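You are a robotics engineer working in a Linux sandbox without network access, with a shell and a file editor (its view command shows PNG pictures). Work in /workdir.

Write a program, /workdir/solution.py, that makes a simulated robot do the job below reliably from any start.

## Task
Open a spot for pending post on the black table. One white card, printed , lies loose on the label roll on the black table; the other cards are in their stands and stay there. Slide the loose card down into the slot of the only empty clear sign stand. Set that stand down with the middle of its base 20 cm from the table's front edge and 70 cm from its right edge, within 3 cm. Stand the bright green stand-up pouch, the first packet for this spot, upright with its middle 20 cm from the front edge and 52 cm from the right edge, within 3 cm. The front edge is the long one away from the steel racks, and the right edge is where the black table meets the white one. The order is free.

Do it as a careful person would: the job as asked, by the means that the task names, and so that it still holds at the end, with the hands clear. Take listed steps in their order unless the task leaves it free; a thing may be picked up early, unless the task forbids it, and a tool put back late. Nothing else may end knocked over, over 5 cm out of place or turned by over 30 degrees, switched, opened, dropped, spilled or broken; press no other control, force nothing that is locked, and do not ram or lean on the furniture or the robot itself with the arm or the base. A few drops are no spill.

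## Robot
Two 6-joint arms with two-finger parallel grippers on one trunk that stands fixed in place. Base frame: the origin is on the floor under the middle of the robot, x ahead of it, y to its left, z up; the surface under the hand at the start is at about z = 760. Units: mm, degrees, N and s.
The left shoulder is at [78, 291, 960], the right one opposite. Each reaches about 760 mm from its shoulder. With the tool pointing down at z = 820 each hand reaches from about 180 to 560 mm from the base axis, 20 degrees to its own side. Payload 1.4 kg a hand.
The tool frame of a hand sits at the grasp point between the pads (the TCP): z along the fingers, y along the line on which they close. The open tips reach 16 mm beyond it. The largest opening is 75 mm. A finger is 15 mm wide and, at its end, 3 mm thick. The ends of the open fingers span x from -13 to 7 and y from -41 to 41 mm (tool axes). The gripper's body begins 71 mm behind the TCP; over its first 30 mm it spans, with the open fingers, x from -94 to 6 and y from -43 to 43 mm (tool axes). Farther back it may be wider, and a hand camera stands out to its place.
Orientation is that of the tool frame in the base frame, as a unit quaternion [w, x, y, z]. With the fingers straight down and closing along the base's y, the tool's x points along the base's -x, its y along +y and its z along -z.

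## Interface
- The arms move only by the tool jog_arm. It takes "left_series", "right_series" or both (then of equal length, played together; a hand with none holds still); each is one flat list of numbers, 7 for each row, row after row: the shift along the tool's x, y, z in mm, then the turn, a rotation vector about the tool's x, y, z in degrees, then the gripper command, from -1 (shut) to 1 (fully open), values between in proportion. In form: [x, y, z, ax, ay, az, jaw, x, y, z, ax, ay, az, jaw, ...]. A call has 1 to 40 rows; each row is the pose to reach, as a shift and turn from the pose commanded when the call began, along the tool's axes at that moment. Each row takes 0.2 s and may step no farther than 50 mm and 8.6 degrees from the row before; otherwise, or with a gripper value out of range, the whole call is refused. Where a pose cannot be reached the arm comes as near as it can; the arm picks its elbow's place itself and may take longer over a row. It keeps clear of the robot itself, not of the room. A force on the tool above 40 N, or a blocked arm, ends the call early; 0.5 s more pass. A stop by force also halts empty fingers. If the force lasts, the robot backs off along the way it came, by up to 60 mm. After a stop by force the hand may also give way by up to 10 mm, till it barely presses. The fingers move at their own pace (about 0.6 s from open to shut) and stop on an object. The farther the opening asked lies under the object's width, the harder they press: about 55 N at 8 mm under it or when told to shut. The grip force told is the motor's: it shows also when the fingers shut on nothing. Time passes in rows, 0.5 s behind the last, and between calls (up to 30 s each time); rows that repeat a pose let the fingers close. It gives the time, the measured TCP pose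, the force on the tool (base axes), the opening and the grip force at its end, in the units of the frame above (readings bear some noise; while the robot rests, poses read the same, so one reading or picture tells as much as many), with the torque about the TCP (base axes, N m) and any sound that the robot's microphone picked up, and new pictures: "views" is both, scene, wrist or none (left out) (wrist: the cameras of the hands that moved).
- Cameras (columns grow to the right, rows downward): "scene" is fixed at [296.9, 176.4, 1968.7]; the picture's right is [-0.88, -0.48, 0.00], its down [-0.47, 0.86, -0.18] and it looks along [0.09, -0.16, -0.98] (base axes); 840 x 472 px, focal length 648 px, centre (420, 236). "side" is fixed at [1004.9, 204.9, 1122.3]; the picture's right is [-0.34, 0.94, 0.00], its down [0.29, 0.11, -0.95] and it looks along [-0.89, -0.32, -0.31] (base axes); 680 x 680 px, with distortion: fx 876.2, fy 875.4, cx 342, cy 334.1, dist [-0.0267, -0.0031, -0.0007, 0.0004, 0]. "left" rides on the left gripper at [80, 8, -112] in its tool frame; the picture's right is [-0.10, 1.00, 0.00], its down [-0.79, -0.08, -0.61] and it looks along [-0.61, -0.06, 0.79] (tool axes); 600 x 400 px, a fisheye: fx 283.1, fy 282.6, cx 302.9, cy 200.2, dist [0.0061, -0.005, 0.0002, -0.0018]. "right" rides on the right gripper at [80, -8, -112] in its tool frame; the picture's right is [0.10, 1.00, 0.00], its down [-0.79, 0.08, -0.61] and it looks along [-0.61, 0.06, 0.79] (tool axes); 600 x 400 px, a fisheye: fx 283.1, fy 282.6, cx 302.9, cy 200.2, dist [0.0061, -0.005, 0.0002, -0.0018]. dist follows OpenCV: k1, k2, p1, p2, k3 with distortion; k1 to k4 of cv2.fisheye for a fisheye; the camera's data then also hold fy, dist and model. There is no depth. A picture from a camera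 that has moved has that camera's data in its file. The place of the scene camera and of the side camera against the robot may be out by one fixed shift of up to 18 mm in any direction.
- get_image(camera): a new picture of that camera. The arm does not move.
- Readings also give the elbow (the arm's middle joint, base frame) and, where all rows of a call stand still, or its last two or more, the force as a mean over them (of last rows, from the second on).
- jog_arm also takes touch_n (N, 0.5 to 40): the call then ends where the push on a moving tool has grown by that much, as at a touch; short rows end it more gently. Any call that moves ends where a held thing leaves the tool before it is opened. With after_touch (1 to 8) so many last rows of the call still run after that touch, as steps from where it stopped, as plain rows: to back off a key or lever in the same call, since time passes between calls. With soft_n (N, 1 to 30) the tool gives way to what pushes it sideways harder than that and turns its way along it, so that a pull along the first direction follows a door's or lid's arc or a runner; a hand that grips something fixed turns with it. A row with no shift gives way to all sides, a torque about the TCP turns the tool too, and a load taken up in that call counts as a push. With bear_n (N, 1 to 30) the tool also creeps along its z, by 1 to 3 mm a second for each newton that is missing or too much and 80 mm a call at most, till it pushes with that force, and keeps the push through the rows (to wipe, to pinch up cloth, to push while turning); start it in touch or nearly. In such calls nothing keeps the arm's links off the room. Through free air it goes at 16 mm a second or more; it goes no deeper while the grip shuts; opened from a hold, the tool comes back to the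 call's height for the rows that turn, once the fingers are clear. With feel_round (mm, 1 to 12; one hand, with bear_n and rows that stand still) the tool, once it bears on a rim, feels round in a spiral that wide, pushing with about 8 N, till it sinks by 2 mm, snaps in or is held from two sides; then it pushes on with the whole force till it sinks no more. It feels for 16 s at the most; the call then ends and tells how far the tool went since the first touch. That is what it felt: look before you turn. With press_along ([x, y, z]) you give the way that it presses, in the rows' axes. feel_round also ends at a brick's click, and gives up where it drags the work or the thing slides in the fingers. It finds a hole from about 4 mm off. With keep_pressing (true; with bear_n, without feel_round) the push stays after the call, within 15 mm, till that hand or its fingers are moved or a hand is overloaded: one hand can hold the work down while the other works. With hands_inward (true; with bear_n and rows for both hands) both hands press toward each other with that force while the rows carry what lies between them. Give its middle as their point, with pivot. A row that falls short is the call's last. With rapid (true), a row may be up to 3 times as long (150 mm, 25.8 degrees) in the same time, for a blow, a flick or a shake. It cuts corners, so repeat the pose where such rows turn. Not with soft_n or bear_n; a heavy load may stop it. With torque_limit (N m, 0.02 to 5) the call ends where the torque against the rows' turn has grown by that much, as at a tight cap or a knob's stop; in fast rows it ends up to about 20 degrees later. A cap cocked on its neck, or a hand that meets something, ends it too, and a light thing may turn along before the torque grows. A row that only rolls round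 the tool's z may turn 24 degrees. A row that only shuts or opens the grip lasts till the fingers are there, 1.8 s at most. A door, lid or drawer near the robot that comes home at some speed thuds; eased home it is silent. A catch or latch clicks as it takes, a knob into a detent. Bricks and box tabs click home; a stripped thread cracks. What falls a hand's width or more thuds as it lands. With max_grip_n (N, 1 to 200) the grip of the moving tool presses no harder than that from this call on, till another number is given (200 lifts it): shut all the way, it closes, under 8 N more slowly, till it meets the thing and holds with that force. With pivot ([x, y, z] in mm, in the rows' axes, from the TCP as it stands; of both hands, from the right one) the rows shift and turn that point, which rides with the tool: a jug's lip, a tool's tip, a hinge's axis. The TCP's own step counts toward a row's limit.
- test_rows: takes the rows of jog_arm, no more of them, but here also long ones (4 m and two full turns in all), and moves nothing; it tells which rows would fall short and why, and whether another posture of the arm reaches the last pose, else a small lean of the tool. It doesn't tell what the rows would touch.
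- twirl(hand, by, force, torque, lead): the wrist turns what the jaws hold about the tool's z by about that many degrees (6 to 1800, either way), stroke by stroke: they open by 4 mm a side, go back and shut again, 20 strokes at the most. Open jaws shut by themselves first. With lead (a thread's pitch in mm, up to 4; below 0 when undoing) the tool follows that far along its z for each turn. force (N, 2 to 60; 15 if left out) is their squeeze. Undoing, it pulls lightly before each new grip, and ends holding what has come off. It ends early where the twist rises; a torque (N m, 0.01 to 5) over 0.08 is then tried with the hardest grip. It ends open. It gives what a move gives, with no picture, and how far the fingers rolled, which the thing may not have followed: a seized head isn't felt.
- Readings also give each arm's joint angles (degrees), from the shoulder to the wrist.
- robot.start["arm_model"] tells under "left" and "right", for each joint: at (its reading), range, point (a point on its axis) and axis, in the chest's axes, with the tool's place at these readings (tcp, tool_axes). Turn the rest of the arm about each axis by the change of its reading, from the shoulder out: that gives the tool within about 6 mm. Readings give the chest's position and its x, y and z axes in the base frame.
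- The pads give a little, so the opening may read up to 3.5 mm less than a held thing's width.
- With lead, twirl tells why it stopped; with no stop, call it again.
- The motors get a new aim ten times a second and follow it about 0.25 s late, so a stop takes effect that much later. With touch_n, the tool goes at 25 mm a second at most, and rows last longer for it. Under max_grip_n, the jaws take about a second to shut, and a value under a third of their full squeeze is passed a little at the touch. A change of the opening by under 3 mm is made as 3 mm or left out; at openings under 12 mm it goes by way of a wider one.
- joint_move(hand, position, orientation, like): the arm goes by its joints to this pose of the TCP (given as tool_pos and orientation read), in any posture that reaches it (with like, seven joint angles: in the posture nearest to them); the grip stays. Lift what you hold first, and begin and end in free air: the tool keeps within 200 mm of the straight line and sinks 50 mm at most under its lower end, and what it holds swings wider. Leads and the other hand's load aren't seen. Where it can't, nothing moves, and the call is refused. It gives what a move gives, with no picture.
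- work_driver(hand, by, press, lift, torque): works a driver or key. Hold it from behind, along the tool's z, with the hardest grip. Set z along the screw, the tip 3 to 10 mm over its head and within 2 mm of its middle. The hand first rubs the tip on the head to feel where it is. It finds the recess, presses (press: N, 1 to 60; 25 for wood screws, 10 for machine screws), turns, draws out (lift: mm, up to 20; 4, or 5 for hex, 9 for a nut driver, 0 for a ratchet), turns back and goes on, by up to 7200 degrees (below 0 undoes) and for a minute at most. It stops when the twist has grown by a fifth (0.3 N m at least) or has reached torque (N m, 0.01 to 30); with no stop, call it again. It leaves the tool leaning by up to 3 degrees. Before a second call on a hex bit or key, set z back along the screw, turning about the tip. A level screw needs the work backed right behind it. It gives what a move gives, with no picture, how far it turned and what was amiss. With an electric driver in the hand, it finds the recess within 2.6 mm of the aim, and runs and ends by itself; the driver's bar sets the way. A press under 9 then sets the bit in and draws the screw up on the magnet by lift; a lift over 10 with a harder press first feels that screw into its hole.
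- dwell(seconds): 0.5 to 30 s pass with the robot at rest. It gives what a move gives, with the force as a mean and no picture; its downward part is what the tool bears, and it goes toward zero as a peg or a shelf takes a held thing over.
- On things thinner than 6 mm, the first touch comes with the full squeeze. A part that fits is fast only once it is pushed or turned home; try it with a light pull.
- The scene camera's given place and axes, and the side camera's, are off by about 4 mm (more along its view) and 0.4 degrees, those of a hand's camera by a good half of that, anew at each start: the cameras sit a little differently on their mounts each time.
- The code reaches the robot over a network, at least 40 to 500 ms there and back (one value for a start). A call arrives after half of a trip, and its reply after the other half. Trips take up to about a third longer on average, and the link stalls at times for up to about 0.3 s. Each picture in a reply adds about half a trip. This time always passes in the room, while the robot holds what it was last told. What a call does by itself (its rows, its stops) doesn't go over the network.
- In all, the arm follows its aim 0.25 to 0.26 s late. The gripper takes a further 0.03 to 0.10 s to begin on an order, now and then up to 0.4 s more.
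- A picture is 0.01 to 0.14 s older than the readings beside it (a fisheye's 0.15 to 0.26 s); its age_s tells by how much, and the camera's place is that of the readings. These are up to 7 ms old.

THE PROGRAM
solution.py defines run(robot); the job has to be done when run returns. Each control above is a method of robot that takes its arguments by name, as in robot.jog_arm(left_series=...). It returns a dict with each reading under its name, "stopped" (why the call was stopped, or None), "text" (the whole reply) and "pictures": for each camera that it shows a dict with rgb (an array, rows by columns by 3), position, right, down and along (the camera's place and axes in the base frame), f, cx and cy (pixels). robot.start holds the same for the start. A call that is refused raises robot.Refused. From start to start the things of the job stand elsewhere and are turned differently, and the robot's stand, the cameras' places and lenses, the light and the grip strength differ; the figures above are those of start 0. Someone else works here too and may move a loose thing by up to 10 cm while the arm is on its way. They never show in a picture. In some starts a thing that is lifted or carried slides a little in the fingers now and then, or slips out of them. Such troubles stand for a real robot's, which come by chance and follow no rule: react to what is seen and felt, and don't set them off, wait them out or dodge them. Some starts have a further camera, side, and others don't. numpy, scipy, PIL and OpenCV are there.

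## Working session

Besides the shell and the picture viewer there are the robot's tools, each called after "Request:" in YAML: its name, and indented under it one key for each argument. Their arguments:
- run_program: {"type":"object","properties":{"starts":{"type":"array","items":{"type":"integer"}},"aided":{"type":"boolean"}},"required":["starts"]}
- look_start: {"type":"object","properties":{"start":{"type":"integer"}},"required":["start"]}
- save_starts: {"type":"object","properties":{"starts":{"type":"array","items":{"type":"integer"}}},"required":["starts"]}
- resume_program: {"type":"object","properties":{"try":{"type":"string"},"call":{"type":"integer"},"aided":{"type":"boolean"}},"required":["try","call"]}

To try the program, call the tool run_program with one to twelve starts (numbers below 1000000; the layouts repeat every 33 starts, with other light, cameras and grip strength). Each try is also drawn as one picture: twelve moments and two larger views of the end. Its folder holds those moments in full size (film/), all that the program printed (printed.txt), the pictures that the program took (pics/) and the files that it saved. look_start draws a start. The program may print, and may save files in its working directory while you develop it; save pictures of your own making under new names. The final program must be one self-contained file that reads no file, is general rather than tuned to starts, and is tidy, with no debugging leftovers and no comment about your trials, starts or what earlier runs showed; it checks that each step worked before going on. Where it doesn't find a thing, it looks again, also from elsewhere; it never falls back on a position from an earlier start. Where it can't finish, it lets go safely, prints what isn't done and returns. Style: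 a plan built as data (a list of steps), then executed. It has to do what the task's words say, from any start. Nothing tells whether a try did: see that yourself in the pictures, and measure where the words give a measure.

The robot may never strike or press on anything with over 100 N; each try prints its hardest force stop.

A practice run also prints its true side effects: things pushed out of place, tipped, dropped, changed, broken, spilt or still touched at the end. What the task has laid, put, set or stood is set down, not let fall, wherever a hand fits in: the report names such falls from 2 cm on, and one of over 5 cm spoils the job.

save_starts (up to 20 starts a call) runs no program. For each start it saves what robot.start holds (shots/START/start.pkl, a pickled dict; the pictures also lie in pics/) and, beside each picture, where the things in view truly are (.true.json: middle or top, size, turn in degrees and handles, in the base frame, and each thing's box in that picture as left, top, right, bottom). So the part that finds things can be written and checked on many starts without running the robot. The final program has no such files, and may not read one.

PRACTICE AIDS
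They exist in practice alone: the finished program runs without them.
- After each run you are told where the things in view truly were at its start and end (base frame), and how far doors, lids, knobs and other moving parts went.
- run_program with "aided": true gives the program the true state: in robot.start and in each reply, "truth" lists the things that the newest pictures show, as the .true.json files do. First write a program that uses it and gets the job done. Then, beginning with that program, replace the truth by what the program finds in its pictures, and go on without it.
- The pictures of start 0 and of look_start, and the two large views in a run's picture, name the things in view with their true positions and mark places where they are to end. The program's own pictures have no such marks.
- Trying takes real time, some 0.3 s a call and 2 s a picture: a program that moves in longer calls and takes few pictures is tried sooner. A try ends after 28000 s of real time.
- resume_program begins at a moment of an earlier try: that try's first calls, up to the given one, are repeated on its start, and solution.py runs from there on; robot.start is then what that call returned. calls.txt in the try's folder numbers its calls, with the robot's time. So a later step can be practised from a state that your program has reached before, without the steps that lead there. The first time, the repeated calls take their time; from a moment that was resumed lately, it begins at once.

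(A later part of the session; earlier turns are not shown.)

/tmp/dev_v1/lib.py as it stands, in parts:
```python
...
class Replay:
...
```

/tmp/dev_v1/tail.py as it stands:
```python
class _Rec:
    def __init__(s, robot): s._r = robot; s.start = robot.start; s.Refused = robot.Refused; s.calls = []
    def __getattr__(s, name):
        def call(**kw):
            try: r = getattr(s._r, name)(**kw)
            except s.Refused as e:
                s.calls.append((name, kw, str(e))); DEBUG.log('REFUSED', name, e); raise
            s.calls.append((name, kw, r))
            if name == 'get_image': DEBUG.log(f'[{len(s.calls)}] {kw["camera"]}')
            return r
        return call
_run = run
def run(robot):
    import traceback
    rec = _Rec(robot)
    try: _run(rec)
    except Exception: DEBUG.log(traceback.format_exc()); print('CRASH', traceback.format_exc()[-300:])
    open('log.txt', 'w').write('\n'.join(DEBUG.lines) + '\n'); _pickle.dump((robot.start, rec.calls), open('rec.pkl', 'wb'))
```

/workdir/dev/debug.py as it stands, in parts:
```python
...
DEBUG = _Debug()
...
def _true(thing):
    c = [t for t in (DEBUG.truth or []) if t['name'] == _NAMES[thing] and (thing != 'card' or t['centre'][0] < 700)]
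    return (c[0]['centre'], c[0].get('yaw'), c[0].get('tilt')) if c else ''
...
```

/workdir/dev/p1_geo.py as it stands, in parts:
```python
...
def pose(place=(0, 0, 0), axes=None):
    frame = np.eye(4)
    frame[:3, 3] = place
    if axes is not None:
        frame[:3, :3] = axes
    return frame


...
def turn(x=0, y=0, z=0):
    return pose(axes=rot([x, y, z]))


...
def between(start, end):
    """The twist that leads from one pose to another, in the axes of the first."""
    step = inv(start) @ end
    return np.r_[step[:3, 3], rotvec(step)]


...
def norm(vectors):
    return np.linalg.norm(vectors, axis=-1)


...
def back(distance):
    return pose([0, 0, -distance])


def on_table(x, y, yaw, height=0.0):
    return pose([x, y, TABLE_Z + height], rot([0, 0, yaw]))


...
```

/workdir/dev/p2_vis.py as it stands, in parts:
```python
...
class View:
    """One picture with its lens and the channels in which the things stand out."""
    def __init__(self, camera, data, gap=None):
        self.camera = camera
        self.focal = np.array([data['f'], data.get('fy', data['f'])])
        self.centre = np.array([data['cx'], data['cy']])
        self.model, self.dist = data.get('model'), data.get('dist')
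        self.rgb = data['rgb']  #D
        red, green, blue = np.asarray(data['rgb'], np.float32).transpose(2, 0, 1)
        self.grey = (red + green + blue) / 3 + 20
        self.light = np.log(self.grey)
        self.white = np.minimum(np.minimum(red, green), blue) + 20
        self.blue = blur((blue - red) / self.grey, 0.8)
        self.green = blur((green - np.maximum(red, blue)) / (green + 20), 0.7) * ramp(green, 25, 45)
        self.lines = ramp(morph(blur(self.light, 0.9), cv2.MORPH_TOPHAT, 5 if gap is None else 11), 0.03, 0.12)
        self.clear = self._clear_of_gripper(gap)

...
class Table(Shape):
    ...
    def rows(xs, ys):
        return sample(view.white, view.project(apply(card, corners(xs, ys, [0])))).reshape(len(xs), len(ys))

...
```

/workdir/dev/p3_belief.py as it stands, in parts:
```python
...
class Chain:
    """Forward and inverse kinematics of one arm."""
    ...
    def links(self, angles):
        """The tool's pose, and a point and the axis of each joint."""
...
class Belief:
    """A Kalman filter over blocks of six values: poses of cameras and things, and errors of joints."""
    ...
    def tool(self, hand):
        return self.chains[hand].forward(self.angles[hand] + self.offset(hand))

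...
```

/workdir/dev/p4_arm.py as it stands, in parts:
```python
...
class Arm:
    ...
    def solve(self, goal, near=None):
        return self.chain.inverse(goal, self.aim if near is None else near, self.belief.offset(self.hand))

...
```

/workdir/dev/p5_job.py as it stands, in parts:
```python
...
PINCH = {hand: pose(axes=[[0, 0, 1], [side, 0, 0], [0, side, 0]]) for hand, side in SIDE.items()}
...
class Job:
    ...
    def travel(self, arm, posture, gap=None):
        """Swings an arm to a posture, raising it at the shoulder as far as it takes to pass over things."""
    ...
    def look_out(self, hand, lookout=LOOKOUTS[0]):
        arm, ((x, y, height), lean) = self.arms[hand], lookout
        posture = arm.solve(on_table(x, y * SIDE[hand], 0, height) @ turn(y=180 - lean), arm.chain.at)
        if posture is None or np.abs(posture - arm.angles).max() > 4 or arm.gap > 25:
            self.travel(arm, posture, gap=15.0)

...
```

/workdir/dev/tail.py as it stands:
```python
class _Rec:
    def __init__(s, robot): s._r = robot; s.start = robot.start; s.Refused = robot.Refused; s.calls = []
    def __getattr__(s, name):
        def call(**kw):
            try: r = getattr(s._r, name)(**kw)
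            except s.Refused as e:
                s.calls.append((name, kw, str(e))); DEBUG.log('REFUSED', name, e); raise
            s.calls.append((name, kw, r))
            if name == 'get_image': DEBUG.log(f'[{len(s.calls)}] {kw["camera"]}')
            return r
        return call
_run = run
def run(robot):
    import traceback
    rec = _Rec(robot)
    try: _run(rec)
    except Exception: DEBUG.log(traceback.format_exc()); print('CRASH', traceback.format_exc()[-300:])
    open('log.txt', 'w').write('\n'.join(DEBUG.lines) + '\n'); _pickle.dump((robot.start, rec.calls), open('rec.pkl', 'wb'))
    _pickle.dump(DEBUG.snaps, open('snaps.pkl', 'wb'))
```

```bash
cd /workdir/dev; cat > x1.py <<'E'
def run(robot):
    job = Job(robot); b = job.belief; arm = job.arms['left']; job.look_out('right')
    near = np.array([40, 50, 120, -70, 90, -90.])
    G = lambda x, y, az, dip, away, lift=0: on_table(x, y, 0, 67.5 + lift) @ pose([-24, 42, 0]) @ turn(z=az) @ turn(y=dip) @ PINCH['left'] @ back(12 + away)
    job.travel(arm, arm.solve(G(480, -100, -10, 5, 0, 130), near))
    out = []
    for y in (-70, -120, -170):
        for az in (10, 0, -10, -20, -30):
            for dip in (0, 4, 8, 12, 16):
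                for away in (0, 20):
                    q = arm.solve(G(460, y, az, dip, away), near)
                    if q is None: continue
                    r = robot.test_rows(left_series=[*map(float, between(arm.command, G(460, y, az, dip, away))), 0.0])
                    out.append((y, az, dip, away, q, r))
    _pickle.dump(out, open('rows.pkl', 'wb'))
E
cat p1_geo.py debug.py p2_vis.py p3_belief.py p4_arm.py p5_job.py x1.py tail.py > ../solution.py
```

```text
(no output)
```

Request:
run_program:
  starts: [1]
  aided: true

```text
start 1: the program ran to its end; ended at 49 s after 135 calls; force stops 0; side effects: none; picture: runs/010_start1/film.png
truly, at the start (base frame, mm): status card middle [460.0, -120.0, 828.0], turned 90.0 degrees; pending sign stand slot top [476.0, 53.0, 767.0], turned 90.0 degrees; pending sign stand middle [394.0, 53.0, 786.0], turned 90.0 degrees; black table middle [679.0, 530.0, 380.0], turned -90.0 degrees; green stand-up pouch middle [336.0, -105.0, 830.0], turned -90.0 degrees; small kraft pending parcel middle [555.0, -440.0, 795.0], turned -88.0 degrees; label roll middle [450.0, -120.0, 793.0], turned -90.0 degrees; dented exception parcel middle [592.0, -615.0, 791.0], turned -95.0 degrees
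truly, at the end (base frame, mm): status card middle [460.0, -120.0, 828.0], turned 90.0 degrees; pending sign stand slot top [476.0, 53.0, 767.0], turned 90.0 degrees; pending sign stand middle [394.0, 53.0, 786.0], turned 90.0 degrees; black table middle [679.0, 530.0, 380.0], turned -90.0 degrees; green stand-up pouch middle [336.0, -105.0, 830.0], turned -90.0 degrees; label roll middle [450.0, -120.0, 793.0], turned -90.0 degrees; status card middle [738.0, -85.0, 793.0], turned -90.0 degrees; small kraft pending parcel middle [555.0, -440.0, 795.0], turned -88.0 degrees; done sign stand middle [799.0, -85.0, 786.0], turned -90.0 degrees; status card middle [773.0, 80.0, 793.0], turned -90.0 degrees; spare lane divider middle [815.0, -175.0, 805.0], turned -90.0 degrees; spare lane divider middle [815.0, -225.0, 805.0], turned -90.0 degrees; in-progress sign stand middle [834.0, 80.0, 786.0], turned -90.0 degrees
```

```bash
cd /workdir/dev; cat > t13.py <<'E'
from lib import *
import re
d=pickle.load(open('../shots/1/start.pkl','rb')); L=Chain(d,'left')
o=pickle.load(open('../runs/010_start1/rows.pkl','rb'))
print(o[0][5]); print([r[5] for r in o if 'body' in r[5]['text']][0])
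for y,az,dip,away,q,r in o:
    P=L.links(q)[1]
    if y!=-70 or dip in(0,8): print(y,az,dip,away,P[3,[0,2]].round(),P[4,[0,2]].round(),re.findall(r'short by ([\d.]+)',r['text']),'B'*('body' in r['text']),end=' | ' if away==0 else '\n')
E
python3 t13.py
```

```text
{'stopped': None, 'text': 'every row is in reach', 'every row is in reach': '', 'truth': [{'name': 'status card', 'centre': [460.0, -120.0, 828.0], 'size': [90.0, 68.0, 1.0], 'yaw': 90.0, 'tilt': 0, 'foot_top_z': [827.0, 828.0]}, {'name': 'pending sign stand slot', 'top': [476.0, 53.0, 767.0], 'size': [93.0, 2.0], 'yaw': 90.0}, {'name': 'pending sign stand', 'centre': [394.0, 53.0, 786.0], 'size': [104.0, 176.0, 52.0], 'yaw': 90.0, 'tilt': 0, 'foot_top_z': [760.0, 812.0]}, {'name': 'black table', 'centre': [679.0, 530.0, 380.0], 'size': [2140.0, 878.0, 760.0], 'yaw': -90.0, 'tilt': 0, 'foot_top_z': [0.0, 760.0]}, {'name': 'green stand-up pouch', 'centre': [336.0, -105.0, 830.0], 'size': [53.0, 100.0, 140.0], 'yaw': -90.0, 'tilt': 0, 'foot_top_z': [760.0, 900.0]}, {'name': 'label roll', 'centre': [450.0, -120.0, 793.0], 'size': [72.0, 72.0, 67.0], 'yaw': -90.0, 'tilt': 0, 'foot_top_z': [760.0, 827.0]}, {'name': 'status card', 'centre': [738.0, -85.0, 793.0], 'size': [90.0, 68.0, 1.0], 'yaw': -90.0, 'tilt': 52, 'foot_top_z': [766.0, 820.0]}, {'name': 'small kraft pending parcel', 'centre': [555.0, -440.0, 795.0], 'size': [160.0, 95.0, 70.0], 'yaw': -88.0, 'tilt': 0, 'foot_top_z': [760.0, 830.0]}, {'name': 'done sign stand', 'centre': [799.0, -85.0, 786.0], 'size': [104.0, 176.0, 52.0], 'yaw': -90.0, 'tilt': 0, 'foot_top_z': [760.0, 812.0]}, {'name': 'status card', 'centre': [773.0, 80.0, 793.0], 'size': [90.0, 68.0, 1.0], 'yaw': -90.0, 'tilt': 52, 'foot_top_z': [766.0, 820.0]}, {'name': 'spare lane divider', 'centre':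 [815.0, -175.0, 805.0], 'size': [45.0, 560.0, 90.0], 'yaw': -90.0, 'tilt': 0, 'foot_top_z': [760.0, 850.0]}, {'name': 'spare lane divider', 'centre': [815.0, -225.0, 805.0], 'size': [45.0, 560.0, 90.0], 'yaw': -90.0, 'tilt': 0, 'foot_top_z': [760.0, 850.0]}, {'name': 'in-progress sign stand', 'centre': [834.0, 80.0, 786.0], 'size': [104.0, 176.0, 52.0], 'yaw': -90.0, 'tilt': 0, 'foot_top_z': [760.0, 812.0]}], 'pictures': {}}
{'stopped': None, 'text': "left hand would fall short: row 1 (row 1: the arm would meet the robot's body; short by 17.0 mm and 1.0 degrees; no clear posture reaches the last pose from here; it does with the tool turned by [0.0, 15.0, 0.0] degrees about the base axes)", 'left hand would fall short': "row 1 (row 1: the arm would meet the robot's body; short by 17.0 mm and 1.0 degrees; no clear posture reaches the last pose from here; it does with the tool turned by [0.0, 15.0, 0.0] degrees about the base axes)", 'truth': [{'name': 'status card', 'centre': [460.0, -120.0, 828.0], 'size': [90.0, 68.0, 1.0], 'yaw': 90.0, 'tilt': 0, 'foot_top_z': [827.0, 828.0]}, {'name': 'pending sign stand slot', 'top': [476.0, 53.0, 767.0], 'size': [93.0, 2.0], 'yaw': 90.0}, {'name': 'pending sign stand', 'centre': [394.0, 53.0, 786.0], 'size': [104.0, 176.0, 52.0], 'yaw': 90.0, 'tilt': 0, 'foot_top_z': [760.0, 812.0]}, {'name': 'black table', 'centre': [679.0, 530.0, 380.0], 'size': [2140.0, 878.0, 760.0], 'yaw': -90.0, 'tilt': 0, 'foot_top_z': [0.0, 760.0]}, {'name': 'green stand-up pouch', 'centre': [336.0, -105.0, 830.0], 'size': [53.0, 100.0, 140.0], 'yaw': -90.0, 'tilt': 0, 'foot_top_z': [760.0, 900.0]}, {'name': 'label roll', 'centre': [450.0, -120.0, 793.0], 'size': [72.0, 72.0, 67.0], 'yaw': -90.0, 'tilt': 0, 'foot_top_z': [760.0, 827.0]}, {'name': 'status card',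 'centre': [738.0, -85.0, 793.0], 'size': [90.0, 68.0, 1.0], 'yaw': -90.0, 'tilt': 52, 'foot_top_z': [766.0, 820.0]}, {'name': 'small kraft pending parcel', 'centre': [555.0, -440.0, 795.0], 'size': [160.0, 95.0, 70.0], 'yaw': -88.0, 'tilt': 0, 'foot_top_z': [760.0, 830.0]}, {'name': 'done sign stand', 'centre': [799.0, -85.0, 786.0], 'size': [104.0, 176.0, 52.0], 'yaw': -90.0, 'tilt': 0, 'foot_top_z': [760.0, 812.0]}, {'name': 'status card', 'centre': [773.0, 80.0, 793.0], 'size': [90.0, 68.0, 1.0], 'yaw': -90.0, 'tilt': 52, 'foot_top_z': [766.0, 820.0]}, {'name': 'spare lane divider', 'centre': [815.0, -175.0, 805.0], 'size': [45.0, 560.0, 90.0], 'yaw': -90.0, 'tilt': 0, 'foot_top_z': [760.0, 850.0]}, {'name': 'spare lane divider', 'centre': [815.0, -225.0, 805.0], 'size': [45.0, 560.0, 90.0], 'yaw': -90.0, 'tilt': 0, 'foot_top_z': [760.0, 850.0]}, {'name': 'in-progress sign stand', 'centre': [834.0, 80.0, 786.0], 'size': [104.0, 176.0, 52.0], 'yaw': -90.0, 'tilt': 0, 'foot_top_z': [760.0, 812.0]}], 'pictures': {}}
-70 10 0 0 [234. 828.] [268. 867.] []  | -70 10 0 20 [217. 828.] [248. 867.] [] 
-70 10 8 0 [239. 884.] [277. 888.] []  | -70 10 8 20 [223. 890.] [258. 890.] [] 
-70 0 0 0 [223. 828.] [258. 867.] []  | -70 0 8 0 [226. 874.] [265. 890.] []  | -70 0 8 20 [209. 878.] [245. 893.] [] 
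-70 -10 8 0 [219. 868.] [259. 891.] []  | -70 -10 8 20 [202. 872.] [239. 894.] ['12.0'] B
-70 -20 8 0 [216. 865.] [259. 891.] []  | -70 -20 8 20 [200. 869.] [240. 894.] ['17.0'] B
-120 10 0 0 [237. 828.] [268. 867.] []  | -120 10 0 20 [220. 828.] [248. 867.] [] 
-120 10 4 0 [239. 860.] [273. 878.] []  | -120 10 4 20 [222. 864.] [253. 879.] [] 
-120 10 8 0 [242. 888.] [278. 887.] []  | -120 10 8 20 [226. 895.] [258. 888.] [] 
-120 10 12 0 [247. 911.] [282. 895.] []  | -120 10 12 20 [232. 920.] [263. 897.] [] 
-120 10 16 0 [253. 931.] [287. 904.] []  | -120 10 16 20 [238. 940.] [268. 907.] [] 
-120 0 0 0 [226. 828.] [258. 867.] []  | -120 0 0 20 [209. 828.] [238. 867.] ['14.0'] B
-120 0 4 0 [227. 852.] [261. 879.] []  | -120 0 4 20 [210. 855.] [241. 880.] ['7.0'] B
-120 0 8 0 [229. 876.] [265. 890.] []  | -120 0 8 20 [212. 880.] [245. 892.] [] 
-120 0 12 0 [233. 897.] [269. 900.] []  | -120 0 12 20 [216. 904.] [249. 904.] [] 
-120 0 16 0 [238. 917.] [274. 910.] []  | -120 0 16 20 [221. 925.] [255. 914.] [] 
-120 -10 0 0 [220. 828.] [253. 867.] []  | -120 -10 0 20 [203. 828.] [233. 867.] ['35.0'] B
-120 -10 4 0 [221. 849.] [255. 879.] []  | -120 -10 4 20 [203. 851.] [235. 881.] ['23.0'] B
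-120 -10 8 0 [222. 869.] [258. 891.] []  | -120 -10 8 20 [205. 873.] [239. 894.] ['5.0'] B
-120 -10 12 0 [225. 889.] [262. 902.] []  | -120 -10 12 20 [208. 895.] [243. 906.] [] 
-120 -10 16 0 [229. 909.] [267. 912.] []  | -120 -10 16 20 [213. 915.] [248. 918.] [] 
-120 -20 4 0 [219. 847.] [255. 879.] []  | -120 -20 4 20 [202. 849.] [237. 881.] ['26.0'] B
-120 -20 8 0 [220. 866.] [258. 891.] []  | -120 -20 8 20 [204. 869.] [240. 894.] ['11.0'] B
-120 -20 12 0 [223. 885.] [262. 903.] []  | -120 -20 12 20 [207. 890.] [244. 907.] [] 
-120 -20 16 0 [226. 903.] [267. 914.] []  | -120 -20 16 20 [210. 909.] [248. 919.] [] 
-120 -30 4 0 [221. 846.] [262. 879.] []  | -120 -30 8 0 [223. 864.] [264. 891.] []  | -120 -30 8 20 [207. 867.] [247. 894.] ['7.0'] B
-120 -30 12 0 [225. 882.] [268. 903.] []  | -120 -30 12 20 [210. 886.] [251. 907.] [] 
-120 -30 16 0 [228. 900.] [272. 914.] []  | -120 -30 16 20 [213. 905.] [255. 920.] [] 
-170 10 0 0 [240. 828.] [268. 867.] []  | -170 10 0 20 [222. 828.] [248. 867.] [] 
-170 10 4 0 [241. 863.] [273. 878.] []  | -170 10 4 20 [225. 868.] [254. 878.] [] 
-170 10 8 0 [246. 892.] [278. 886.] []  | -170 10 8 20 [229. 900.] [259. 887.] [] 
-170 10 12 0 [251. 916.] [282. 893.] []  | -170 10 12 20 [235. 924.] [263. 895.] [] 
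-170 10 16 0 [257. 935.] [287. 901.] []  | -170 10 16 20 [241. 943.] [268. 904.] [] 
-170 0 0 0 [229. 828.] [258. 867.] []  | -170 0 0 20 [212. 828.] [238. 867.] [] 
-170 0 4 0 [230. 853.] [261. 879.] []  | -170 0 4 20 [212. 856.] [241. 880.] [] 
-170 0 8 0 [232. 878.] [265. 890.] []  | -170 0 8 20 [215. 882.] [245. 892.] [] 
-170 0 12 0 [236. 900.] [269. 899.] []  | -170 0 12 20 [219. 906.] [249. 903.] [] 
-170 0 16 0 [241. 920.] [274. 909.] []  | -170 0 16 20 [224. 928.] [254. 913.] [] 
-170 -10 0 0 [223. 828.] [253. 867.] []  | -170 -10 0 20 [206. 828.] [233. 867.] ['30.0'] B
-170 -10 4 0 [224. 849.] [255. 879.] []  | -170 -10 4 20 [206. 851.] [235. 881.] ['19.0'] B
-170 -10 8 0 [225. 871.] [258. 891.] []  | -170 -10 8 20 [208. 874.] [239. 893.] [] 
-170 -10 12 0 [228. 891.] [262. 902.] []  | -170 -10 12 20 [211. 896.] [243. 906.] [] 
-170 -10 16 0 [232. 910.] [267. 912.] []  | -170 -10 16 20 [216. 917.] [248. 917.] [] 
-170 -20 0 0 [222. 828.] [253. 867.] []  | -170 -20 0 20 [205. 828.] [235. 867.] ['34.0'] B
-170 -20 4 0 [222. 847.] [255. 879.] []  | -170 -20 4 20 [206. 849.] [237. 881.] ['23.0'] B
-170 -20 8 0 [224. 867.] [258. 891.] []  | -170 -20 8 20 [207. 870.] [240. 894.] ['4.0'] B
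-170 -20 12 0 [226. 886.] [262. 903.] []  | -170 -20 12 20 [210. 891.] [243. 907.] [] 
-170 -20 16 0 [230. 904.] [266. 913.] []  | -170 -20 16 20 [214. 910.] [248. 919.] [] 
-170 -30 0 0 [225. 828.] [259. 867.] []  | -170 -30 4 0 [225. 846.] [261. 879.] []  | -170 -30 4 20 [210. 848.] [244. 881.] ['10.0'] B
-170 -30 8 0 [227. 865.] [264. 891.] []  | -170 -30 8 20 [211. 867.] [247. 894.] [] 
-170 -30 12 0 [229. 883.] [267. 903.] []  | -170 -30 12 20 [214. 887.] [250. 907.] [] 
-170 -30 16 0 [232. 900.] [271. 914.] []  | -170 -30 16 20 [217. 906.] [255. 920.] [] 
```

```bash
cd /workdir
sed -n '/^dip/,/TROUBLE the card/p' runs/009_start2/log.txt | grep -v '^\[' | grep -v 'see right stand' | sed 's/ F .*//; s/ pouch (.*) roll/ roll/' | cut -c1-150; sed -n '/^dip/,/^watch/p' runs/009_start5/log.txt | grep -v '^\[' | sed 's/ F .*//; s/ pouch (.*) roll/ roll/' | cut -c1-150
```

```text
dip 0
   l t 113.90 n 33 at [ 513.6 -110.   926.2] err [-2.6 -0.1  2.7] dq [ 0.26 -0.44  0.52 -0.53  0.28  0.04]
see left card 0.91 [ 569.  -126.2  827.5] -0.99 ([561.0, -121.0, 828.0], 89.0, 0)
see left roll 0.50 [ 559.1 -126.1  760. ] 0.00 ([552.0, -120.0, 793.0], -91.0, 0)
   l t 115.70 n 5 at [497.2 -95.  875.2] err [ 0.1 -0.7 -0.2] dq [ 0.   -0.18  0.02  0.54 -0.18  0.51]
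see left card 0.31 [ 569.4 -126.8  827.5] -0.99 ([561.0, -121.0, 828.0], 89.0, 0)
see left roll 0.72 [ 559.4 -126.4  760. ] 0.00 ([552.0, -120.0, 793.0], -91.0, 0)
   l t 117.90 n 7 at [511.6 -77.6 828.4] err [-3.3 -0.8 -1.9] dq [ 0.39 -0.13  0.38  0.32  0.46  0.3 ]
   l t 119.10 n 3 at [513.3 -78.5 828.8] err [-0.5 -0.8  0.3] dq [ 0.17  0.13 -0.4   0.1   0.48  0.31]
   l t 121.20 n 8 at [539.4 -83.  827.8] err [-1.8  0.  -0.7] dq [ 0.15  0.14  0.29 -0.87  0.06  0.32]
   l t 122.40 n 3 at [540.  -83.  827.3] err [-1.3 -0.  -1.2] dq [ 0.11  0.05  0.21 -0.27  0.07  0.32]
   l t 123.60 n 3 at [540.7 -83.5 827.4] err [-0.5 -0.5 -1.1] dq [ 0.08  0.13 -0.09  0.02  0.07  0.32]
   l t 124.80 n 3 at [541.2 -82.7 827.8] err [-0.1  0.3 -0.7] dq [0.   0.03 0.   0.03 0.07 0.32]
side card ([562.0, -122.0, 828.0], 88.0, 0) stand ([539.0, 151.0, 786.0], 90.0, 0) roll ([553.0, -122.0, 793.0], -92.0, 0)
   grip l t 125.90 [541.4 -83.1 831.7] 0.30 56.60 
   l t 127.70 n 6 at [541.1 -81.3 865.2] err [-0.3  1.7 -6.5] dq [-0.05  0.78 -0.08 -0.34  0.18  0.1 ]
side card ([563.0, -120.0, 860.0], 88.0, 1) stand ([539.0, 151.0, 786.0], 90.0, 0) roll ([553.0, -122.0, 793.0], -92.0, 0)
   l t 132.00 n 18 at [551.5 193.1 884.4] err [ 0.3  1.3 -0.8] dq [-0.11  0.06  0.15 -0.25  0.11 -0.18]
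see left stand 0.97 [549.5 145.4 760. ] -0.25 ([539.0, 151.0, 786.0], 90.0, 0)
watch [ 34.82  47.76  60.86  24.57  59.9  -90.19] 10.01 [  26.95 -183.32  181.73]
   r t 138.70 n 28 at [572.3  88.7 964.7] err [0.3 1.8 6.6] dq [ 0.12 -0.19 -0.76  0.41  0.01 -0.31]
see left stand 0.97 [550.9 143.9 760. ] -0.43 ([539.0, 151.0, 786.0], 90.0, 0)
see right card 0.95 [568.4 139.6 868.3] -20.06 ([558.0, 149.0, 866.0], 84.0, 52)
rel [-18.62  32.12  11.64  -2.54  -0.82 -12.6 ] tip [-21.99  45.11   0.    -0.32  -0.04  -8.92]
   l t 140.90 n 6 at [555.  194.7 868.9] err [-1.7  0.4 -2.6] dq [-0.02  0.12  0.2   0.12 -0.04 -0.02]
see left stand 1.00 [550.2 144.7 760. ] -0.56 ([539.0, 151.0, 786.0], 90.0, 0)
see right card 0.97 [572.  141.5 853.6] -19.57 ([561.0, 150.0, 852.0], 85.0, 53)
rel [ -4.99  34.49   4.8   -2.96  -0.01 -12.04] tip [-21.88  44.39  -0.01  -0.33  -0.07  -8.97]
   l t 143.90 n 10 at [561.4 196.4 855.6] err [2.6 2.5 1.3] dq [-0.29  0.13 -0.3  -0.2   0.15  0.23]
see left stand 0.97 [549.8 144.8 760. ] -0.48 ([539.0, 151.0, 786.0], 90.0, 0)
see right card 0.97 [578.5 143.6 839.7] -18.66 ([568.0, 152.0, 838.0], 85.0, 52)
rel [  9.99  36.92   1.93  -3.29  -0.64 -11.64] tip [-21.95  44.25   0.01  -0.35  -0.05  -9.08]
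   l t 145.80 n 5 at [559.2 203.7 856.2] err [ 0.5 -1.8  1.3] dq [ 0.11 -0.03 -0.27  0.18 -0.22  0.31]
see left stand 0.98 [548.2 144.3 760. ] -0.04 ([537.0, 152.0, 786.0], 90.0, 0)
see right card 0.95 [575.9 151.6 840.1] -19.76 ([565.0, 160.0, 839.0], 84.0, 52)
rel [  9.85  43.53   2.32  -1.8   -0.16 -12.65] tip [-22.02  44.11   0.03  -0.34  -0.05  -9.09]
   l t 149.40 n 13 at [566.7 190.7 846.5] err [ 0.7 -0.3  0.9] dq [-0.01 -0.05 -0.02 -0.18 -0.04  0.23]
see left stand 0.97 [547.6 146.1 760. ] 0.30 ([537.0, 154.0, 786.0], 90.0, 0)
see right card 1.00 [588.7 145.  821.3] -0.40 ([578.0, 153.0, 820.0], 91.0, 52)
rel [23.64 43.14  1.94 -0.03 -0.24 -0.31] tip [-22.27  43.37   0.1   -0.3   -0.03  -8.93]
cover 23.64 [0.74 7.05]
side card ([578.0, 153.0, 820.0], 91.0, 52) stand ([537.0, 154.0, 786.0], 90.0, 0) roll ([553.0, -122.0, 793.0], -92.0, 0)
TROUBLE the card missed the slot
dip 0
   l t 79.50 n 36 at [ 452.5 -161.6  930.9] err [-1.3 -0.4  7.4] dq [ 0.14 -0.78  0.29 -0.53  0.08 -0.26]
see left card 0.93 [ 506.9 -174.4  827.5] -0.33 ([510.0, -170.0, 828.0], 90.0, 0)
see left roll 0.83 [ 496.7 -174.3  760. ] 0.00 ([500.0, -170.0, 793.0], -90.0, 0)
   l t 81.60 n 5 at [ 434.8 -142.1  876.4] err [ 0.6 -0.1  0.3] dq [-0.06 -0.16 -0.03  0.63 -0.06 -0.01]
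see left card 0.48 [ 506.8 -174.3  827.5] -0.34 ([510.0, -170.0, 828.0], 90.0, 0)
see left roll 0.72 [ 496.8 -174.3  760. ] 0.00 ([500.0, -170.0, 793.0], -90.0, 0)
   l t 84.20 n 7 at [ 448.5 -126.6  829.8] err [-1.6  0.3 -0.2] dq [ 0.16 -0.11  0.33 -0.23  0.17  0.2 ]
   l t 85.50 n 3 at [ 451.9 -126.4  829.9] err [ 1.5 -0.8  1.4] dq [-0.1   0.03 -0.5   0.26  0.01  0.24]
   l t 86.80 n 3 at [ 451. -125.  826.] err [ 0.6  0.6 -2.4] dq [-0.09  0.61 -0.34 -0.53 -0.07 -0.36]
   l t 88.20 n 3 at [ 449.5 -124.   824.4] err [-0.8  1.6 -4.1] dq [ 0.    0.5   0.2  -0.52 -0.02 -0.32]
   l t 89.50 n 3 at [ 450.  -124.9  826.9] err [-0.3  0.7 -1.6] dq [ 0.    0.29  0.03 -0.43  0.01 -0.32]
   l t 91.70 n 7 at [ 478.3 -129.   832.4] err [0.4 1.6 3.9] dq [-0.09 -0.44  0.39 -0.7   0.23  0.18]
   l t 93.20 n 3 at [ 478.4 -131.4  831.9] err [ 0.6 -0.8  3.4] dq [ 0.   -0.07 -0.31 -0.47  0.09  0.1 ]
   l t 94.50 n 3 at [ 477.9 -130.5  825.6] err [ 0.   0.1 -2.9] dq [ 0.    0.38 -0.28  0.2   0.06  0.19]
   l t 95.90 n 3 at [ 477.6 -130.8  826.5] err [-0.3 -0.2 -2. ] dq [ 0.02  0.16 -0.03  0.21 -0.09  0.19]
   l t 97.20 n 3 at [ 477.4 -130.3  826. ] err [-0.5  0.4 -2.5] dq [0.03 0.16 0.06 0.21 0.02 0.19]
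side card ([515.0, -174.0, 828.0], 86.0, 0) stand ([490.0, 106.0, 786.0], 90.0, 0) roll ([505.0, -174.0, 793.0], -94.0, 0)
   grip l t 98.70 [ 478.1 -130.7  831.3] 0.30 52.50 
   l t 100.60 n 6 at [ 477.8 -130.4  868.2] err [-0.3  0.3 -3.1] dq [ 0.    0.33  0.04 -0.12 -0.08 -0.  ]
side card ([515.0, -174.0, 866.0], 86.0, 1) stand ([490.0, 106.0, 786.0], 90.0, 0) roll ([505.0, -174.0, 793.0], -94.0, 0)
   l t 105.50 n 18 at [492.7 147.8 884. ] err [ 0.2 -1.2 -1.2] dq [ 0.1   0.2   0.25 -0.69 -0.08 -0.06]
see left stand 0.97 [490.2 102.5 760. ] -0.39 ([490.0, 106.0, 786.0], 90.0, 0)
watch [  29.36   46.62   60.79   37.13   43.4  -101.75] 5.76 [  82.48 -152.41  160.02]
```

```bash
cd /workdir/dev; python3 - <<'E'
s=open('tail.py').read()
s='''DEBUG.events = []; DEBUG.depth = 0
def _wrap(name):
    f = getattr(Belief, name)
    def g(self, *a, **k):
        if not DEBUG.depth: DEBUG.events.append((name, [('view', x.index, dict(self.gaps)) if isinstance(x, View) else x for x in a], k, {n: (type(v).__name__, dict(vars(v))) for n, v in self.shapes.items()}))
        DEBUG.depth += 1
        try: return f(self, *a, **k)
        finally: DEBUG.depth -= 1
    setattr(Belief, name, g)
for _n in ('reset', 'loosen', 'moved', 'observe', 'find'): _wrap(_n)
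'''+s.replace("_pickle.dump(DEBUG.snaps, open('snaps.pkl', 'wb'))","_pickle.dump(DEBUG.snaps, open('snaps.pkl', 'wb')); _pickle.dump(DEBUG.events[14:], open('events.pkl', 'wb'))".replace('[14:]','[7:]'))
open('tail.py','w').write(s)
s=open('p2_vis.py').read()
s=s.replace("self.rgb = data['rgb']  #D","self.rgb, self.index = data['rgb'], max(DEBUG.snaps, default=0)  #D")
open('p2_vis.py','w').write(s)
E
cat > mkev.py <<'E'
from lib import *
exec(open('tail.py').read())
r=sys.argv[1]; R=Replay(r); os.makedirs('/tmp/ev',exist_ok=True); os.chdir('/tmp/ev'); run(R); print(R.i,len(R.calls)); os.system(f'cp events.pkl /workdir/runs/{r}/')
E
for r in 009_start2 009_start5; do python3 mkev.py $r | tail -1 & done; wait; for r in 009_start1 009_start3; do python3 mkev.py $r | tail -1 & done; wait; ls ../runs/009_start5
cat > ev.py <<'E'
from lib import *
def truth_of(reply,thing):
    DEBUG.truth=reply.get('truth'); t=_true(thing)
    if not t: return None
    c=np.array(t[0]); return c-{'stand':[0,0,26],'pouch':[0,0,69],'roll':[0,0,33.5],'card':[0,0,0],'table':[439,1070,-380]}[thing]
def play(run,cb=None,stop=1e9):
    st,calls=pickle.load(open(f'../runs/{run}/rec.pkl','rb')); E=pickle.load(open(f'../runs/{run}/events.pkl','rb')); B=Belief(st); cache={}
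    for name,a,k,shapes in E:
        a=list(a)
        if name in ('observe','find'):
            _,i,gaps=a[0]; B.gaps=gaps; cam=calls[i-1][1]['camera']
            if i>stop: break
            for n,(c,v) in shapes.items(): B.shapes[n]=object.__new__(globals()[c]); vars(B.shapes[n]).update(v)
            if i not in cache: cache={i:View(cam,calls[i-1][2]['pictures'][cam],gaps.get(cam))}
            a[0]=cache[i]; DEBUG.fits=[] if not DEBUG.fits or DEBUG.fits[-1][0].rgb is not a[0].rgb else DEBUG.fits
            if name=='observe' and a[1] not in B: continue
            sc=getattr(B,name)(*a,**k)
            if cb: cb(B,i,a[0],a[1],sc,truth_of(calls[i-1][2],a[1]))
        else:
            if name=='reset' and a[0]=='card' and len(a)>3: print('   card grip z',B.tool('left')[:3,3].round(1))
            getattr(B,name)(*a,**k)
    return B
if __name__=='__main__':
    DEBUG.keep=True
    def cb(B,i,v,thing,sc,T):
        if thing not in B: return print(i,v.camera,thing,'none')
        l=DEBUG.fits[-1][3]
        print(i,v.camera,thing,f'{sc:.2f}',f'n{norm(l[5]):.1f}' if l else '',(B[thing][:3,3]-T).round(1) if T is not None else '',*((B.values[v.camera+' offset'],B.values[v.camera+' play']) if v.camera!='scene' else ()))
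    play(sys.argv[1],cb)
E
python3 ev.py 009_start5 | cut -c1-150
```

```text
Done.

Not done: slide the card into the stand
Not done: slide the card into the stand
calls.txt
film
film.png
log.txt
pics
printed.txt
rec.pkl
snaps.pkl
solution.pyTraceback (most recent call last):
  File "/workdir/dev/mkev.py", line 3, in <module>
    r=sys.argv[1]; R=Replay(r); os.makedirs('/tmp/ev',exist_ok=True); os.chdir('/tmp/ev'); run(R); print(R.i,len(R.calls)); os.system(f'cp events.pkl /workdir/runs/{r}/')
                                                                                           ~~~^^^
  File "<string>", line 28, in run
NameError: name '_pickle' is not defined. Did you mean: 'pickle'? Or did you forget to import '_pickle'?
Traceback (most recent call last):
  File "/workdir/dev/mkev.py", line 3, in <module>
    r=sys.argv[1]; R=Replay(r); os.makedirs('/tmp/ev',exist_ok=True); os.chdir('/tmp/ev'); run(R); print(R.i,len(R.calls)); os.system(f'cp events.pkl /workdir/runs/{r}/')
                                                                                           ~~~^^^
  File "<string>", line 28, in run
NameError: name '_pickle' is not defined. Did you mean: 'pickle'? Or did you forget to import '_pickle'?
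Traceback (most recent call last):
  File "/workdir/dev/mkev.py", line 3, in <module>
    r=sys.argv[1]; R=Replay(r); os.makedirs('/tmp/ev',exist_ok=True); os.chdir('/tmp/ev'); run(R); print(R.i,len(R.calls)); os.system(f'cp events.pkl /workdir/runs/{r}/')
                                                                                           ~~~^^^
  File "<string>", line 28, in run
NameError: name '_pickle' is not defined. Did you mean: 'pickle'? Or did you forget to import '_pickle'?
Traceback (most recent call last):
  File "/workdir/dev/mkev.py", line 3, in <module>
    r=sys.argv[1]; R=Replay(r); os.makedirs('/tmp/ev',exist_ok=True); os.chdir('/tmp/ev'); run(R); print(R.i,len(R.calls)); os.system(f'cp events.pkl /workdir/runs/{r}/')
                                                                                           ~~~^^^
  File "<string>", line 28, in run
NameError: name '_pickle' is not defined. Did you mean: 'pickle'? Or did you forget to import '_pickle'?
Traceback (most recent call last):
  File "/workdir/dev/ev.py", line 29, in <module>
    play(sys.argv[1],cb)
    ~~~~^^^^^^^^^^^^^^^^
  File "/workdir/dev/ev.py", line 7, in play
    st,calls=pickle.load(open(f'../runs/{run}/rec.pkl','rb')); E=pickle.load(open(f'../runs/{run}/events.pkl','rb')); B=Belief(st); cache={}
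                                                                             ~~~~^^^^^^^^^^^^^^^^^^^^^^^^^^^^^^^^^^
FileNotFoundError: [Errno 2] No such file or directory: '../runs/009_start5/events.pkl'
```

```bash
cd /workdir && ls dev runs && cat dev/build.sh && wc -l dev/*.py
```

```text
dev:
base.py
build.sh
debug.py
e1.py
e2.py
ev.py
lib.py
mkev.py
mot0.py
p1_geo.py
p2_vis.py
p3_belief.py
p4_arm.py
p5_job.py
pics.py
show.py
t1.py
t10.py
t11.py
t12.py
t13.py
t2.py
t3.py
t4.py
t5.py
t6.py
t7.py
t8.py
t9.py
tail.py
vis0.py
x1.py
zoom.py

runs:
003_start0
004_start0
004_start4
004_start7
005_start0
006_start0
007_start0
008_start1
008_start2
009_start1
009_start2
009_start3
009_start5
010_start1
#!/bin/bash
cd /workdir/dev
if [ "$1" = final ]; then cat p1_geo.py p2_vis.py p3_belief.py p4_arm.py p5_job.py | grep -v '#D$' > ../solution.py
else cat p1_geo.py debug.py p2_vis.py p3_belief.py p4_arm.py p5_job.py tail.py > ../solution.py; [ "$1" = noside ] && sed -i 's/^SIDE_PICTURES = True/SIDE_PICTURES = False/' ../solution.py; fi
python3 -m py_compile ../solution.py
    88 dev/base.py
    37 dev/debug.py
    21 dev/e1.py
    36 dev/e2.py
    29 dev/ev.py
    33 dev/lib.py
     3 dev/mkev.py
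    33 dev/mot0.py
   123 dev/p1_geo.py
   444 dev/p2_vis.py
   222 dev/p3_belief.py
   169 dev/p4_arm.py
   431 dev/p5_job.py
    12 dev/pics.py
    13 dev/show.py
    23 dev/t1.py
    17 dev/t10.py
     9 dev/t11.py
    18 dev/t12.py
     8 dev/t13.py
    21 dev/t2.py
    17 dev/t3.py
     8 dev/t4.py
    19 dev/t5.py
    21 dev/t6.py
    15 dev/t7.py
    35 dev/t8.py
    14 dev/t9.py
    29 dev/tail.py
    56 dev/vis0.py
    15 dev/x1.py
    10 dev/zoom.py
  2029 total
```

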